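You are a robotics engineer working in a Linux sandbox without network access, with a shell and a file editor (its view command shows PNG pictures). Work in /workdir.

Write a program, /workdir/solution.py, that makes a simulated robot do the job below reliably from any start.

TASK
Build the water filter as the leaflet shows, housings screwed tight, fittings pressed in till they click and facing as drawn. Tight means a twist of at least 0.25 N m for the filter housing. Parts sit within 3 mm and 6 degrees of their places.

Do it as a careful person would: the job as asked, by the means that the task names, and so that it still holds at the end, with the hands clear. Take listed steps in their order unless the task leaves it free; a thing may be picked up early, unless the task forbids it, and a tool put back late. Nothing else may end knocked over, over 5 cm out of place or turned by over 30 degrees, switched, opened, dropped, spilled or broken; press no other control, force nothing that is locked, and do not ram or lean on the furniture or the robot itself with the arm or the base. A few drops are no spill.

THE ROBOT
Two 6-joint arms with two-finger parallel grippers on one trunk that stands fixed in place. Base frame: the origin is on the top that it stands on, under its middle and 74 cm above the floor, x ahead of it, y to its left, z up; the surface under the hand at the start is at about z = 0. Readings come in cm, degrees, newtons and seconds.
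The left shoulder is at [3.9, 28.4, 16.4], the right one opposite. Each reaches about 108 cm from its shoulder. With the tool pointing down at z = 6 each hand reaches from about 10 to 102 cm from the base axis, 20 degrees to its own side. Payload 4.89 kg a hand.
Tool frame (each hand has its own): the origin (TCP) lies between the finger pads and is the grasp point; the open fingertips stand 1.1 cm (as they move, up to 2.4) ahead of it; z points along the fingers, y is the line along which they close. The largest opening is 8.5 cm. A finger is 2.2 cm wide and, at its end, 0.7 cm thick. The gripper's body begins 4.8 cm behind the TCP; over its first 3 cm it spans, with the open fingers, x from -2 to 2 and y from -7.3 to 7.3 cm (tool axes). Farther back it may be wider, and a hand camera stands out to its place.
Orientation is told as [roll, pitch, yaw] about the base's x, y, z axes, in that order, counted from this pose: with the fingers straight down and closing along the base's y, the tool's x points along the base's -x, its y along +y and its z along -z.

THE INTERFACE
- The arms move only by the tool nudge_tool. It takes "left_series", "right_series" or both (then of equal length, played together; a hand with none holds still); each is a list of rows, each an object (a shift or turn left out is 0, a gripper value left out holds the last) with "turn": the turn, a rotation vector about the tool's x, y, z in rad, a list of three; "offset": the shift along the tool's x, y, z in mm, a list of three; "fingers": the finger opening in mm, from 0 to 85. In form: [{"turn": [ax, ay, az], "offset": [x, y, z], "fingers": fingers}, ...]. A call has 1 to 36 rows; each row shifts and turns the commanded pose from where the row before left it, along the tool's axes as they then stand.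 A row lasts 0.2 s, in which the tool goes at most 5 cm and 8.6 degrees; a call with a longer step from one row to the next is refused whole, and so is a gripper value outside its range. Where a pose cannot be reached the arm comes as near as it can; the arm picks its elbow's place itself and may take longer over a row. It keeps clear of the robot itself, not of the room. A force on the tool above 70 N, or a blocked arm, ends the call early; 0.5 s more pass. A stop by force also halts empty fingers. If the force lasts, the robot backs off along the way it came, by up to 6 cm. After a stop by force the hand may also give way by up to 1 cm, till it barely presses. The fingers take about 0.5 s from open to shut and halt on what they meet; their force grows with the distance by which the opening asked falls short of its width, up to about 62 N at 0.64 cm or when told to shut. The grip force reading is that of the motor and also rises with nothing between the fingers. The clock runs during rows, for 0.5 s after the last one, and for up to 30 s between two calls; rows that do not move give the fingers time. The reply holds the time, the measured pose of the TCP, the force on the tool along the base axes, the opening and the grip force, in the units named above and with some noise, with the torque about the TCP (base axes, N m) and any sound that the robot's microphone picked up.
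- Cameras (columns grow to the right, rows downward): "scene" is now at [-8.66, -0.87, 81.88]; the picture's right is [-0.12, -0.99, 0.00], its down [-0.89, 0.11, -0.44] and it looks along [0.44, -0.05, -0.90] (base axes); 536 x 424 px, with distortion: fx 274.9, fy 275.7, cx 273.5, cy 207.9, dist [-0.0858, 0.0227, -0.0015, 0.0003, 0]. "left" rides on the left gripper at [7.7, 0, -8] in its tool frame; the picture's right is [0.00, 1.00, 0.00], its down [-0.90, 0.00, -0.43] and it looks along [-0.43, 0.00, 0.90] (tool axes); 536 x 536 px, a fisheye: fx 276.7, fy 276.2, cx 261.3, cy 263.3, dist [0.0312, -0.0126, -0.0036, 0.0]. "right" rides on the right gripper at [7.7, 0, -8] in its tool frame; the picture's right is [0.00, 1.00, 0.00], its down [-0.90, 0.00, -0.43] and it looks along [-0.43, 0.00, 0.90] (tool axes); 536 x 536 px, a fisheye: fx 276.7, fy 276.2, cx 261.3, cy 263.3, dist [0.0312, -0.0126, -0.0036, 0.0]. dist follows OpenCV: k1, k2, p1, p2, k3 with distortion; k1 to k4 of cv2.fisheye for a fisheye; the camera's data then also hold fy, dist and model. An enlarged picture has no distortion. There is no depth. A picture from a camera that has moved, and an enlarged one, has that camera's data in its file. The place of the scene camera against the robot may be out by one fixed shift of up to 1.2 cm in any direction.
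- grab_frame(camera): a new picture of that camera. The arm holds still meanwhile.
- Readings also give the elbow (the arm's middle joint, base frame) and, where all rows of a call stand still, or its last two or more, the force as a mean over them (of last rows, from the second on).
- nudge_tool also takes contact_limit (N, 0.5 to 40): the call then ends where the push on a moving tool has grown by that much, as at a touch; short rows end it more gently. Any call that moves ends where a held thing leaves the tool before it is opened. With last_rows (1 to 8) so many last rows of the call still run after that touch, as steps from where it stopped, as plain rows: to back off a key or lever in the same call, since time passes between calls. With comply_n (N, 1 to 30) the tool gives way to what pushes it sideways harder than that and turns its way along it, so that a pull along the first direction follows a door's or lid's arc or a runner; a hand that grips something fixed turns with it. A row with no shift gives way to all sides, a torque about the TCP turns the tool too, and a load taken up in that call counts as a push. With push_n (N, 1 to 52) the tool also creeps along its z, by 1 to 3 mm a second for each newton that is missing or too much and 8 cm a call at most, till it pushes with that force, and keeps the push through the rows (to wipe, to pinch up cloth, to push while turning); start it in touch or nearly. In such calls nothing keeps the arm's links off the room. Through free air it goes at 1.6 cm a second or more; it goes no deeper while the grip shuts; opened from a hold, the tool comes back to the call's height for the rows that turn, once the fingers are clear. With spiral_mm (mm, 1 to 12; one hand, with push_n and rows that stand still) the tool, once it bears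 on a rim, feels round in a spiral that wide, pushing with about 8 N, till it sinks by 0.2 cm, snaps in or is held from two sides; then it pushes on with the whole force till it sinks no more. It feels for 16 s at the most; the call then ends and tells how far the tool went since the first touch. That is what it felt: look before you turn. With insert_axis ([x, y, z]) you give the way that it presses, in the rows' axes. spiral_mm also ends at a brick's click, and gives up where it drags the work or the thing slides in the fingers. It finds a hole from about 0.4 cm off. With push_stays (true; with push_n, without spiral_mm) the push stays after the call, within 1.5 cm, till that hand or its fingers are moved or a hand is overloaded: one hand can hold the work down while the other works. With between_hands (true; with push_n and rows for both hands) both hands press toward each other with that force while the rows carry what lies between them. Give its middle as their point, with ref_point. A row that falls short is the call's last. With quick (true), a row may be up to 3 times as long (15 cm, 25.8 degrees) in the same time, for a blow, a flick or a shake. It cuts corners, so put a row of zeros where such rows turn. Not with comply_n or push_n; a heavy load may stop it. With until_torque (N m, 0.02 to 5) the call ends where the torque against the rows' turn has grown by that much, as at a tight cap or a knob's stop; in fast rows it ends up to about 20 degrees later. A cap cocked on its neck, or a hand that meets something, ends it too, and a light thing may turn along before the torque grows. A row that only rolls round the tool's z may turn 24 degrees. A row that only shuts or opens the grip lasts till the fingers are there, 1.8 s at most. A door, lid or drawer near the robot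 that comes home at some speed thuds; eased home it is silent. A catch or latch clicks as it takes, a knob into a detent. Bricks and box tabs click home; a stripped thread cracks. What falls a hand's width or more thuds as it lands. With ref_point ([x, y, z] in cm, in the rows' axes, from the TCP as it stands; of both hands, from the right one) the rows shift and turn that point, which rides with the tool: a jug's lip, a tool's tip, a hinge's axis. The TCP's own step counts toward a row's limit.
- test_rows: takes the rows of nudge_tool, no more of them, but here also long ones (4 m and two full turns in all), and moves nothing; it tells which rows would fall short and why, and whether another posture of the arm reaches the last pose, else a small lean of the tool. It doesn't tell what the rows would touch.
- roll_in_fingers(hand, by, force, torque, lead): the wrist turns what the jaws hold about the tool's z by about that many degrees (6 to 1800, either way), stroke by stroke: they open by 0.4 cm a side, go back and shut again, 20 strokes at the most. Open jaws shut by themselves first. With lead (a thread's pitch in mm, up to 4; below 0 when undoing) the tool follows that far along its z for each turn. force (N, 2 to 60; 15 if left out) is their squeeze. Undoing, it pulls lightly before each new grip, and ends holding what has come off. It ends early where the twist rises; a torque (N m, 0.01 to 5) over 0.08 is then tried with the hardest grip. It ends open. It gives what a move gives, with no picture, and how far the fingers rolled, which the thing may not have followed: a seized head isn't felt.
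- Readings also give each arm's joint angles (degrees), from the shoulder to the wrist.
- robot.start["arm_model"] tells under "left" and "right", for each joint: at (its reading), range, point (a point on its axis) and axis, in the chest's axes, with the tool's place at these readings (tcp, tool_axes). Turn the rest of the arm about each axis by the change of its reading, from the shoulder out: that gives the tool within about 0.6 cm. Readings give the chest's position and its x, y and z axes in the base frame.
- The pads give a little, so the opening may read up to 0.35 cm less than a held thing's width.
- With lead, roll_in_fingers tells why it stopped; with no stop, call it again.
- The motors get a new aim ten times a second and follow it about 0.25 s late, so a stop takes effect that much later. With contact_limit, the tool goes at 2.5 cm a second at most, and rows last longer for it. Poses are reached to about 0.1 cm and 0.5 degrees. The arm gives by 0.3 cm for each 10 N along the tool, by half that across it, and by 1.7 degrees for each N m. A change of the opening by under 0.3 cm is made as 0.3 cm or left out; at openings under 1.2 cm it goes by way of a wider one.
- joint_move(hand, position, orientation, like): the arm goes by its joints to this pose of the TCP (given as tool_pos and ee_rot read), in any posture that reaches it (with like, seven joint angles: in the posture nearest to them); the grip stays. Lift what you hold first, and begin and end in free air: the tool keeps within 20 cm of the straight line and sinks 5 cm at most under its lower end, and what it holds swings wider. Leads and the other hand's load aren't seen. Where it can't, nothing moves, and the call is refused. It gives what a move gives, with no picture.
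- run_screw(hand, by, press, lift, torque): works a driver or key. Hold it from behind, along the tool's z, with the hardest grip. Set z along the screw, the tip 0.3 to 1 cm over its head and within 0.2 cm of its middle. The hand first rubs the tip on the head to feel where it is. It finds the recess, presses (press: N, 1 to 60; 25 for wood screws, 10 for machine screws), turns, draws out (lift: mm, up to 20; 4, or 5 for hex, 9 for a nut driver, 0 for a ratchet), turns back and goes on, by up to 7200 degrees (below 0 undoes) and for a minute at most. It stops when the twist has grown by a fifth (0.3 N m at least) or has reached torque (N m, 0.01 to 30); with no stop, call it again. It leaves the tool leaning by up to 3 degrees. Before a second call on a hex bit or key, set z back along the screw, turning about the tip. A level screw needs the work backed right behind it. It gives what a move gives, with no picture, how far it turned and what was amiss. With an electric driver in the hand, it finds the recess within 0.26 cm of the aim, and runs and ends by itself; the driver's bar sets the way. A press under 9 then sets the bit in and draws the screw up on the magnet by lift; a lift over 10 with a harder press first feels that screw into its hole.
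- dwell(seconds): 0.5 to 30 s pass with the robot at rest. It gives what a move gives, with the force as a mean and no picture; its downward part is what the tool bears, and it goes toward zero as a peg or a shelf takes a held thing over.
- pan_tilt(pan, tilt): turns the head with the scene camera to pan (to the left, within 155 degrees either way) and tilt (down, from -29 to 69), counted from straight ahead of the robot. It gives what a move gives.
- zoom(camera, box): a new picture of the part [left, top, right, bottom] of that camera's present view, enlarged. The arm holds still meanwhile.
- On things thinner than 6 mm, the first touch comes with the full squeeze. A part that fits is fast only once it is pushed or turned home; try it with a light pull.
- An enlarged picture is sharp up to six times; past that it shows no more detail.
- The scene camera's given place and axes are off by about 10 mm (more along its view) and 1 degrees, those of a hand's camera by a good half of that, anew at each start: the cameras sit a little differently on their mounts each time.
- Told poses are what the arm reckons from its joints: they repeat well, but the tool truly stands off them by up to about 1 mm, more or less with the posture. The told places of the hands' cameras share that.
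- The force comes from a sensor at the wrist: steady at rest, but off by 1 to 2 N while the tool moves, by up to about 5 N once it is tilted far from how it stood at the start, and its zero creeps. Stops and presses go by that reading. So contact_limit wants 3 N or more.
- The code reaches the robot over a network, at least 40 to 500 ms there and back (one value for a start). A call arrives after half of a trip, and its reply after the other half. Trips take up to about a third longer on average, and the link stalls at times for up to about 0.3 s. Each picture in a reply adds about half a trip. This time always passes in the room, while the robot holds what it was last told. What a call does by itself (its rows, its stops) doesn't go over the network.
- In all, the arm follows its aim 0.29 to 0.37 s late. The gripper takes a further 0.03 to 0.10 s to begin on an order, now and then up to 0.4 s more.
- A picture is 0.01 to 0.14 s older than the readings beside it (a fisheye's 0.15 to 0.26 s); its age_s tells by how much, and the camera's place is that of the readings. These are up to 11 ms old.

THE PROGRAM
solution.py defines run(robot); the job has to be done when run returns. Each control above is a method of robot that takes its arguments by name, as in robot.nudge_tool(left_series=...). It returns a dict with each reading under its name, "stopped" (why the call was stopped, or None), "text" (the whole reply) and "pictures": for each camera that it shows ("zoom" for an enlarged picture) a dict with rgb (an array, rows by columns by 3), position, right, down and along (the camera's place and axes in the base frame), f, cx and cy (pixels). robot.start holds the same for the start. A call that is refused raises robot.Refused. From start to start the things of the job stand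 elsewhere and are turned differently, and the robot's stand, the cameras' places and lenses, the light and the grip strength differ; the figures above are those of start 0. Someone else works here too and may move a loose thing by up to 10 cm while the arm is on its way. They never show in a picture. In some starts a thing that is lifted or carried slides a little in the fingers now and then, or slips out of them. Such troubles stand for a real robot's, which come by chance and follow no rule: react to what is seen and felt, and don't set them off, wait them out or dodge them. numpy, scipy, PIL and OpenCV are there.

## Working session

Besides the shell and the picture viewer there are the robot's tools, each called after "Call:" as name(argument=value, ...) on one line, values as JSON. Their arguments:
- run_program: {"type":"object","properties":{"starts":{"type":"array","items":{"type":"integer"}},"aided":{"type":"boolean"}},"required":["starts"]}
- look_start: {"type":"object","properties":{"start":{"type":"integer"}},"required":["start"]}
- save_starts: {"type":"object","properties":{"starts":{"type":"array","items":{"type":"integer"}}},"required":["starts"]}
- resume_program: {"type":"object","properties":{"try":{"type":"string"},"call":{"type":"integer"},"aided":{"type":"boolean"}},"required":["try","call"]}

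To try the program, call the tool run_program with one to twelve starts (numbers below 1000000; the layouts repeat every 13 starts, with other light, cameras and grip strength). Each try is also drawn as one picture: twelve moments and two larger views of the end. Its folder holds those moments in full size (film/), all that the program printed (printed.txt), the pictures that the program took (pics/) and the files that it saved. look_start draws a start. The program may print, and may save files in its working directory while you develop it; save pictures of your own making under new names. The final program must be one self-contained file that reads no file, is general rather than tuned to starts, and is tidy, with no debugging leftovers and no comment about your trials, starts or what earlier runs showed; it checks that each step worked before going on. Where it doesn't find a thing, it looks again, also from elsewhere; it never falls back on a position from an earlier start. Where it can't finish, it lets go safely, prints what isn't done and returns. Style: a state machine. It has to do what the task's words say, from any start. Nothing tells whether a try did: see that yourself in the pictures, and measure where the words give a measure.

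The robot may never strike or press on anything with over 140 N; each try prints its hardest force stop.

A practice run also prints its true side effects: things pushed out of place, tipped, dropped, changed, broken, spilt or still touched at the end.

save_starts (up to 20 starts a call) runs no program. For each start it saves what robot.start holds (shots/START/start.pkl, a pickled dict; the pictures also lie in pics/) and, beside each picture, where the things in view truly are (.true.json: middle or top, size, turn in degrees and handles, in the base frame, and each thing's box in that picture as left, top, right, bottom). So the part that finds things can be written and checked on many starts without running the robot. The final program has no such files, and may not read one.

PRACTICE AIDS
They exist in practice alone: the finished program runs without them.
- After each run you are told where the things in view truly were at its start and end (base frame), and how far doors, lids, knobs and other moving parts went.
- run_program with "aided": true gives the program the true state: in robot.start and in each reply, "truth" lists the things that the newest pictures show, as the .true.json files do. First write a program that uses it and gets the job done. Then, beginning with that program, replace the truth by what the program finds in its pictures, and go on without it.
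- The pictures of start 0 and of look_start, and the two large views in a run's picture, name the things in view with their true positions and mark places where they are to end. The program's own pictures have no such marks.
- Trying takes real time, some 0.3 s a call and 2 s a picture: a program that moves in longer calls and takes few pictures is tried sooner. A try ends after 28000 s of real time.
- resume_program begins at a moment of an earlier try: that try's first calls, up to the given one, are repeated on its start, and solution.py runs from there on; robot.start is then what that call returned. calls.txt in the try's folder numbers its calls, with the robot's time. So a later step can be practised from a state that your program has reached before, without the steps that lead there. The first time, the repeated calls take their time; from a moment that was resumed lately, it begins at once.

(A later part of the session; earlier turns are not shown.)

View /workdir/v/a.png

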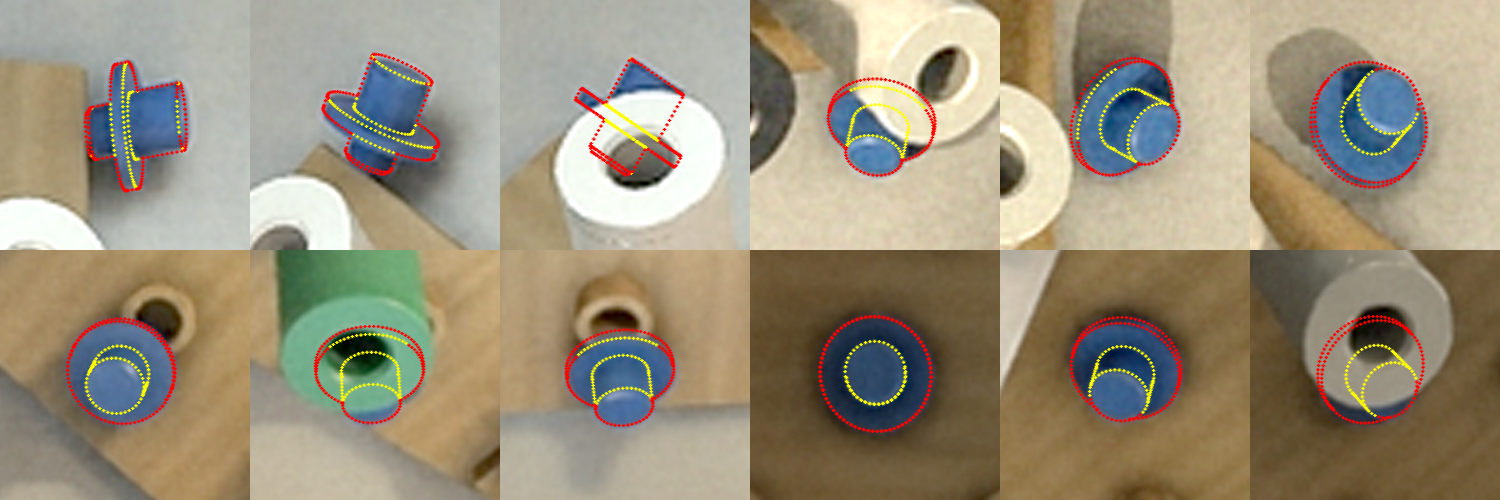

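```bash
cd /workdir && ls -la && cat build.sh && wc -l src/*.py
```

```text
total 236
drwxr-xr-x 11 agent agent  4096 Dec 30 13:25 .
drwxr-xr-x 22 root  root   4096 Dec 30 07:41 ..
drwxr-xr-x  2 agent agent  4096 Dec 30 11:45 __pycache__
-rwxr-xr-x  1 agent agent    92 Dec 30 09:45 build.sh
drwxr-xr-x  2 agent agent  4096 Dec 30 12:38 cache
-rw-r--r--  1 agent agent   440 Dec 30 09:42 cal11.pkl
-rw-r--r--  1 agent agent   200 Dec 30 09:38 cal12.npy
-rw-r--r--  1 agent agent   440 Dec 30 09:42 cal12.pkl
drwxr-xr-x  2 agent agent  4096 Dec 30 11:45 exp
-rw-r--r--  1 agent agent  1627 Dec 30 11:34 f1.py
-rw-r--r--  1 agent agent  2677 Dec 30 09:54 m7.py
-rw-r--r--  1 agent agent  1223 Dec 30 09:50 m7b.py
-rw-r--r--  1 agent agent  2179 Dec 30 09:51 m7c.py
-rw-r--r--  1 agent agent  1225 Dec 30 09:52 m7d.py
-rw-r--r--  1 agent agent   263 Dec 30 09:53 m7e.py
-rw-r--r--  1 agent agent   268 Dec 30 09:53 m7f.py
-rw-r--r--  1 agent agent   389 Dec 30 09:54 m7g.py
-rw-r--r--  1 agent agent  1140 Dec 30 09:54 m7h.py
-rw-r--r--  1 agent agent   777 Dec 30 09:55 m7i.py
-rw-r--r--  1 agent agent  1397 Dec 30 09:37 meas1.py
-rw-r--r--  1 agent agent  3344 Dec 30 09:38 meas2.py
-rwxr-xr-x  1 agent agent    65 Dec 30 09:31 mk.sh
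-rw-r--r--  1 agent agent   774 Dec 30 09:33 mont.py
-rw-r--r--  1 agent agent  1559 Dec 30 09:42 ov.py
drwxr-xr-x  2 agent agent  4096 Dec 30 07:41 pics
-rw-r--r--  1 agent agent  1449 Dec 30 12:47 pv.py
-rw-r--r--  1 agent agent  1131 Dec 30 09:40 rect.py
drwxr-xr-x 46 agent agent  4096 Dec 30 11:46 runs
-rw-r--r--  1 agent agent  2933 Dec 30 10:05 selfc.py
drwxr-xr-x 21 agent agent  4096 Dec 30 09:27 shots
-rw-r--r--  1 agent agent 46219 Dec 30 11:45 solution.py
drwxr-xr-x  2 agent agent  4096 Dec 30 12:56 src
drwxr-xr-x  3 agent agent  4096 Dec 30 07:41 start0
-rw-r--r--  1 agent agent   529 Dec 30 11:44 sv.py
-rw-r--r--  1 agent agent   952 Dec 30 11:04 t1.py
-rw-r--r--  1 agent agent   829 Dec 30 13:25 t10.py
-rw-r--r--  1 agent agent  1004 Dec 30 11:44 t2.py
-rw-r--r--  1 agent agent  1472 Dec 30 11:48 t3.py
-rw-r--r--  1 agent agent  1956 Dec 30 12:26 t4.py
-rw-r--r--  1 agent agent   197 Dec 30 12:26 t5.py
-rw-r--r--  1 agent agent  1224 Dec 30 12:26 t6.py
-rw-r--r--  1 agent agent  1090 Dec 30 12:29 t7.py
-rw-r--r--  1 agent agent   536 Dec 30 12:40 t8.py
-rw-r--r--  1 agent agent  1020 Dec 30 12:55 t9.py
-rw-r--r--  1 agent agent   589 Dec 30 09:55 tt.py
drwxr-xr-x  2 agent agent  4096 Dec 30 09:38 v
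#!/bin/bash
cd /workdir; cat src/*.py "$@" > solution.py; python3 -m py_compile solution.py
   13 src/00_head.py
  249 src/10_geometry.py
   55 src/20_parts.py
  349 src/30_vision.py
  170 src/35_finding.py
  251 src/40_arm.py
  160 src/50_motion.py
  190 src/60_plan.py
 1437 total
```

```bash
cd /workdir && cat src/00_head.py src/10_geometry.py src/20_parts.py
```

```text
"""Builds the water filter of the leaflet.

Lengths are in cm, angles in degrees, forces in N. A pose is a 4 x 4 matrix in the robot's base
frame. Every part has its own frame: z points up as it sits in the finished filter, and the origin
is at its foot.
"""
import itertools

import cv2
import numpy as np
from scipy import ndimage
from scipy.spatial.transform import Rotation

# ------------------------------------------------------------------------------------- geometry

X, Y, Z = np.eye(3)


def unit(v):
    v = np.asarray(v, float)
    return v / np.maximum(np.linalg.norm(v, axis=-1, keepdims=True), 1e-9)


def turn(axis, degrees):
    return cv2.Rodrigues(unit(axis) * np.radians(degrees))[0]


def turn_vector(R):
    """The rotation vector of R, in degrees."""
    return np.degrees(Rotation.from_matrix(R).as_rotvec())


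def angle(a, b):
    return np.degrees(np.arccos(np.clip(unit(a) @ unit(b), -1, 1)))


def angle_about(axis, a, b):
    """The turn about a unit axis that takes a to b."""
    return np.degrees(np.arctan2(np.cross(a, b) @ axis, a @ b - (a @ axis) * (b @ axis)))


def swing(a, b):
    """The smallest rotation that takes direction a to direction b."""
    axis = np.cross(a, b)
    return turn(axis if np.linalg.norm(axis) > 1e-9 else across(a), angle(a, b))


def across(a):
    return unit(np.cross(a, X if abs(unit(a)[0]) < 0.7 else Y))


def wrap(degrees):
    return (degrees + 180) % 360 - 180


def tilt(T):
    """How far a pose's z leans from straight up; also for a stack of poses."""
    return np.degrees(np.arccos(np.clip(T[..., 2, 2], -1, 1)))


def pose(position=(0, 0, 0), R=None):
    T = np.eye(4)
    T[:3, 3] = position
    if R is not None:
        T[:3, :3] = R
    return T


def flat_pose(x, y, yaw, z=0.0):
    return pose((x, y, z), turn(Z, yaw))


def inverse(T):
    return pose(-T[:3, :3].T @ T[:3, 3], T[:3, :3].T)


def carry(T, points):
    return np.asarray(points, float) @ T[:3, :3].T + T[:3, 3]


def shifted(T, shift):
    return pose(T[:3, 3] + shift, T[:3, :3])


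def pivoted(T, R, point):
    return pose(point + R @ (T[:3, 3] - point), R @ T[:3, :3])


def twisted(T, twist, point):
    """T shifted by twist[:3] and turned about the point by twist[3:] (radians)."""
    return shifted(pivoted(T, cv2.Rodrigues(np.array(twist[3:]))[0], point), twist[:3])


def raised(T, height):
    return shifted(T, Z * height)


def backed(T, distance):
    """T drawn back along its own z."""
    return shifted(T, -distance * T[:3, 2])


def ring(centre, axis, radius):
    return np.array([centre + radius * turn(axis, a) @ across(axis) for a in range(0, 360, 30)])


def tube(start, end, radius, end_radius=None, bore=0.0, edges=True):
    """A cylinder, cone or pipe. Without edges only its sides show as lines in a picture."""
    return np.r_[start, end, radius, radius if end_radius is None else end_radius, bore, edges]


def lathe(profile, at=(0, 0, 0), axis=Z, bore=0.0):
    """The tubes of a turned body, from its (height, radius) corners."""
    at, axis = np.array(at, float), np.array(axis, float)
    return [tube(at + axis * z0, at + axis * z1, r0, r1, bore)
            for (z0, r0), (z1, r1) in zip(profile, profile[1:]) if z1 > z0]


def box(low, high):
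    return np.r_[np.minimum(low, high), np.maximum(low, high)]


class Shape:
    """A rigid body made of tubes and boxes, with printed circles (centre, normal, radius) and lines."""

    def __init__(self, tubes=(), boxes=(), circles=(), lines=(), box_edges=False, step=0.25):
        tubes = np.reshape(tubes, (-1, 10))
        self.boxes = np.reshape(boxes, (-1, 6))
        self.start, self.axis = tubes[:, :3], unit(tubes[:, 3:6] - tubes[:, :3])
        self.length = np.linalg.norm(tubes[:, 3:6] - tubes[:, :3], axis=1)
        self.radii, self.bore, self.step = tubes[:, 6:8], tubes[:, 8], step
        self.circles, self.lines = list(circles), list(lines)
        for row, axis in zip(tubes[tubes[:, 9] > 0], self.axis[tubes[:, 9] > 0]):
            self.circles += [(centre, axis, r) for centre, outer in ((row[:3], row[6]), (row[3:6], row[7]))
                             for r in (outer, row[8]) if r > 0]
        if box_edges:
            for low_high in self.boxes:
                corners = np.array(list(itertools.product(*low_high.reshape(2, 3).T)))
                self.lines += [(corners[i], corners[i | bit]) for i in range(8) for bit in (1, 2, 4)
                               if not i & bit]
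        reach = self.radii.max(axis=1)[:, None] * np.sqrt(np.clip(1 - self.axis ** 2, 0, 1))
        hull = np.vstack([end + side * reach for end in (tubes[:, :3], tubes[:, 3:6]) for side in (-1, 1)]
                         + [self.boxes.reshape(-1, 3), np.reshape(self.lines, (-1, 3))])
        self.centre, self.extent = (hull.min(axis=0) + hull.max(axis=0)) / 2, np.ptp(hull, axis=0) / 2
        self.size = np.linalg.norm(self.extent)
        self._creases = self._skin = self._core = None

    def creases(self):
        """Points on the fixed lines of the shape, and the lines' directions there."""
        if self._creases is None:
            found = [np.zeros((0, 6))]
            for centre, axis, radius in self.circles:
                a = np.linspace(0, 2 * np.pi, max(14, int(6.3 * radius / self.step)), endpoint=False)[:, None]
                out = np.cos(a) * across(axis) + np.sin(a) * np.cross(axis, across(axis))
                found.append(np.c_[centre + radius * out, np.cross(axis, out)])
            for a, b in np.reshape(self.lines, (-1, 2, 3)):
                n = max(2, int(np.linalg.norm(b - a) / self.step))
                found.append(np.c_[a + (np.arange(n)[:, None] + 0.5) / n * (b - a), np.tile(unit(b - a), (n, 1))])
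            found = np.vstack(found)
            self._creases = found[np.sort(np.unique(found[:, :3].round(3) + 0.0, axis=0, return_index=True)[1])]
        return self._creases

    def contour(self, eye):
        """The points of all lines that may show from the eye, and the lines' directions."""
        found = [self.creases()]
        for start, axis, length, (r0, r1) in zip(self.start, self.axis, self.length, self.radii):
            sight = eye - start
            height, out = sight @ axis, sight - (sight @ axis) * axis
            cos = (r0 + (r1 - r0) * height / length) / max(np.linalg.norm(out), 1e-6)
            n = int(round(length / self.step))
            if abs(cos) < 0.98 and n:
                part = (np.arange(n)[:, None] + 0.5) / n
                for side in (-1, 1):
                    rim = cos * unit(out) + side * np.sqrt(1 - cos * cos) * np.cross(axis, unit(out))
                    line = axis * length + (r1 - r0) * rim
                    found.append(np.c_[start + r0 * rim + part * line, np.tile(unit(line), (n, 1))])
        found = np.vstack(found)
        return found[:, :3], found[:, 3:]

    def first_hit(self, eye, points, slim=0.0):
        """Where the rays from the eye first meet the shape: 1 is at the point, inf is nowhere."""
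        ray = points - eye
        hit = np.full(len(points), np.inf)
        if len(self.start):
            sight = eye - self.start
            height, climb = (sight * self.axis).sum(axis=1), ray @ self.axis.T
            climb = np.where(np.abs(climb) < 1e-9, 1e-9, climb)
            a = np.maximum((ray * ray).sum(axis=1)[:, None] - climb ** 2, 1e-9)
            middle = (climb * height - ray @ sight.T) / a
            miss = (sight * sight).sum(axis=1) - height ** 2 - a * middle ** 2
            outer = np.sqrt(np.maximum((self.radii.min(axis=1) - slim) ** 2 - miss, 0) / a)
            inner = np.sqrt(np.maximum(((self.bore + slim) * (self.bore > 0)) ** 2 - miss, 0) / a)
            t0, t1 = (slim - height) / climb, (self.length - slim - height) / climb
            enter = np.maximum(middle - outer, np.minimum(t0, t1))
            leave = np.minimum(middle + outer, np.maximum(t0, t1))
            enter = np.where(np.abs(enter - middle) < inner, middle + inner, enter)
            hit = np.where((enter < leave) & (enter > 0), enter, np.inf).min(axis=1)
        if len(self.boxes):
            ray = np.where(np.abs(ray) < 1e-9, 1e-9, ray)[:, None]
            t0, t1 = (self.boxes[:, :3] + slim - eye) / ray, (self.boxes[:, 3:] - slim - eye) / ray
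            enter, leave = np.minimum(t0, t1).max(axis=2), np.maximum(t0, t1).min(axis=2)
            hit = np.minimum(hit, np.where((enter < leave) & (enter > 0), enter, np.inf).min(axis=1))
        return hit

    def distance(self, points, filled=False):
        """The signed distance of points from the shape; filled takes its pipes as solid."""
        best = np.full(len(points), np.inf)
        if len(self.start):
            height = points @ self.axis.T - (self.start * self.axis).sum(axis=1)
            square = ((points * points).sum(axis=1)[:, None] - 2 * points @ self.start.T
                      + (self.start * self.start).sum(axis=1))
            off = np.sqrt(np.maximum(square - height ** 2, 0))
            radius = self.radii[:, 0] + np.diff(self.radii)[:, 0] * np.clip(height / self.length, 0, 1)
            side = np.maximum(off - radius, np.where((self.bore > 0) & (not filled), self.bore, -np.inf) - off)
            end = np.abs(height - self.length / 2) - self.length / 2
            best = (np.hypot(np.maximum(side, 0), np.maximum(end, 0))
                    + np.minimum(np.maximum(side, end), 0)).min(axis=1)
        for low_high in self.boxes:
            out = np.maximum(low_high[:3] - points, points - low_high[3:])
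            best = np.minimum(best, np.linalg.norm(np.maximum(out, 0), axis=1) + np.minimum(out.max(axis=1), 0))
        return best

    def skin(self):
        """Points spread over the outside of the tubes, as balls of no size."""
        if self._skin is None:
            found = []
            for start, axis, length, (r0, r1) in zip(self.start, self.axis, self.length, self.radii):
                a = np.linspace(0, 2 * np.pi, max(8, int(9 * max(r0, r1))), endpoint=False)[:, None]
                out = np.cos(a) * across(axis) + np.sin(a) * np.cross(axis, across(axis))
                found += [start + axis * length * part + (r0 + (r1 - r0) * part) * out
                          for part in np.linspace(0, 1, 2 + int(length / 1.2))]
            self._skin = np.pad(np.unique(np.vstack(found).round(3) + 0.0, axis=0), ((0, 0), (0, 1)))
        return self._skin

    def core(self):
        """Two dozen points spread through the bulk of the shape."""
        if self._core is None:
            points = self.centre + self.extent * np.random.default_rng(0).uniform(-1, 1, (3000, 3))
            depth = -self.distance(points)
            self._core = points[depth > 0.4 * depth.max()][:24]
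        return self._core


def gaps(balls, bodies, cap=4.0, table=True):
    """How far each ball (x, y, z, radius) keeps from the table and from the bodies (shape, pose)."""
    flat = balls.reshape(-1, 4)
    best = np.minimum(flat[:, 2] - flat[:, 3] if table else np.full(len(flat), cap), cap)
    for shape, T in bodies:
        local = carry(inverse(T), flat[:, :3])
        near = np.flatnonzero((np.abs(local - shape.centre) - shape.extent).max(axis=1) - flat[:, 3] < best)
        if len(near):
            best[near] = np.minimum(best[near], shape.distance(local[near]) - flat[near, 3])
    return best.reshape(balls.shape[:-1])


def posed(balls, poses):
    """The balls at each of the poses."""
    poses = np.asarray(poses)
    centres = balls[:, :3] @ poses[:, :3, :3].transpose(0, 2, 1) + poses[:, None, :3, 3]
    return np.concatenate([centres, np.broadcast_to(balls[:, 3:], centres.shape[:2] + (1,))], axis=2)


# ---------------------------------------------------------------------------------------- parts

SLAB_TOP, BOSS_TOP, SOCKET_TOP, BOARD_TOP, RAIL_TOP = 3.2, 5.0, 4.6, 1.0, 1.8
STAGES = {'white': -8.5, 'black': 0.0, 'green': 8.5}
PORTS = {'elbow': (-14.3, -2.4), 'gauge': (-14.3, 2.4), 'knob': (14.3, -2.7), 'spout': (14.3, 2.0)}


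def base_shape():
    tubes, circles = [], []
    for x in STAGES.values():
        tubes += lathe([(SLAB_TOP, 2.2), (BOSS_TOP, 2.2)], (x, 0, 0), bore=1.825)
        tubes += lathe([(SLAB_TOP, 0.625), (4.53, 0.625), (4.65, 0.505)], (x, 0, 0))
        circles.append((np.array([x, -3.7, 3.25]), Z, 0.714))
    for port, outer, bore in (('elbow', 1.0, 0.575), ('gauge', 0.85, 0.425), ('spout', 1.1, 0.675)):
        tubes += lathe([(SLAB_TOP, outer), (SOCKET_TOP - 0.08, outer)], PORTS[port] + (0,), bore=bore)
        tubes.append(tube(PORTS[port] + (SOCKET_TOP - 0.08,), PORTS[port] + (SOCKET_TOP,), outer))
    tubes += lathe([(SLAB_TOP, 0.9), (3.84, 0.9), (3.84, 0.4), (4.95, 0.4), (5.05, 0.3)], PORTS['knob'] + (0,))
    return Shape(tubes, [box((-17, -4.8, 0), (17, 4.8, SLAB_TOP))], circles)


def board_shape(holders, rail_middle, rail_gap, rail_length):
    x, y = rail_middle
    rails = [box((x + side * rail_gap - 0.28, y - rail_length, BOARD_TOP),
                 (x + side * rail_gap + 0.28, y + rail_length, RAIL_TOP)) for side in (-1, 1)]
    return Shape([tube((x, y, BOARD_TOP), (x, y, top), r, bore=bore) for x, y, top, r, bore in holders],
                 [box((-12, -12, 0), (12, 12, BOARD_TOP))] + rails, box_edges=True, step=0.4)


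def spout_shape():
    bend = np.radians(np.arange(0, 181, 20))
    way = [(0, 0, 4.6)] + [(3 - 3 * np.cos(a), 0, 13.55 + 3 * np.sin(a)) for a in bend] + [(6, 0, 12.1)]
    return Shape(lathe([(0, 0.55), (0.1, 0.65), (1.6, 0.65), (1.6, 1.0), (3.6, 1.0), (4.6, 0.5)])
                 + [tube(a, b, 0.5, edges=False) for a, b in zip(way, way[1:])], circles=[(np.array(way[-1]), Z, 0.5)])


BASE = base_shape()
BOARD = Shape(boxes=[box((-12, -12, 0), (12, 12, BOARD_TOP))], box_edges=True, step=0.5)
LEAFLET = Shape(boxes=[box((0, -21.25, 0), (0.3, 21.25, 30.1))], box_edges=True, step=0.6)
BOARDS = {'left': board_shape([(-0.2, y, 2.0, 1.0, 0.65) for y in (-7.8, 0, 7.8)], (-7.8, 0), 1.5, 11.1),
          'right': board_shape([(-7.8, 6, 2.6, 0.95, 0.575), (-7.8, 0, 2.6, 0.78, 0.425), (-0.5, 7.2, 3.6, 1.4, 1.05)],
                               (-7.8, -7.4), 0.95, 2.4)}
GASKET = Shape(lathe([(0, 2.68), (0.5, 2.68)], bore=2.25), step=0.2)
CARTRIDGE = Shape(lathe([(0, 1.65), (8.5, 1.65)], bore=0.675), step=0.2)
PLUG = Shape(lathe([(0, 0.52), (0.1, 0.62), (0.8, 0.62), (0.8, 1.49), (1.1, 1.49), (1.1, 0.79), (2.3, 0.79)]), step=0.12)
HOUSING = Shape(lathe([(0, 2.63), (1.9, 2.63)], bore=2.25) + lathe([(1.9, 2.63), (9.5, 2.63), (10, 2.15)]))
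ELBOW = Shape(lathe([(0, 0.47), (0.08, 0.55), (1.2, 0.55), (1.2, 1.0), (3.9, 1.0), (4.2, 0.7)])
              + [tube((0.7, 0, 3.03), (2.8, 0, 3.03), 0.79, edges=False), tube((2.8, 0, 3.03), (3.08, 0, 3.03), 0.6)],
              circles=[(np.array([2.8, 0, 3.03]), X, 0.79)], step=0.15)
GAUGE = Shape(lathe([(0, 0.38), (1.2, 0.38)]) + [tube((0, 0, 1.2), (0, 0, 2.4), 0.66, edges=False),
                                                 tube((-0.85, 0, 4.2), (0.85, 0, 4.2), 1.89)], step=0.15)
KNOB = Shape(lathe([(0, 1.22), (1.85, 1.22), (2.0, 1.1)]), circles=[(np.zeros(3), Z, 0.45)], step=0.13)
COLLAR = Shape(lathe([(0, 1.65), (0.95, 1.65)], bore=1.14), step=0.15)
SPOUT = spout_shape()
```

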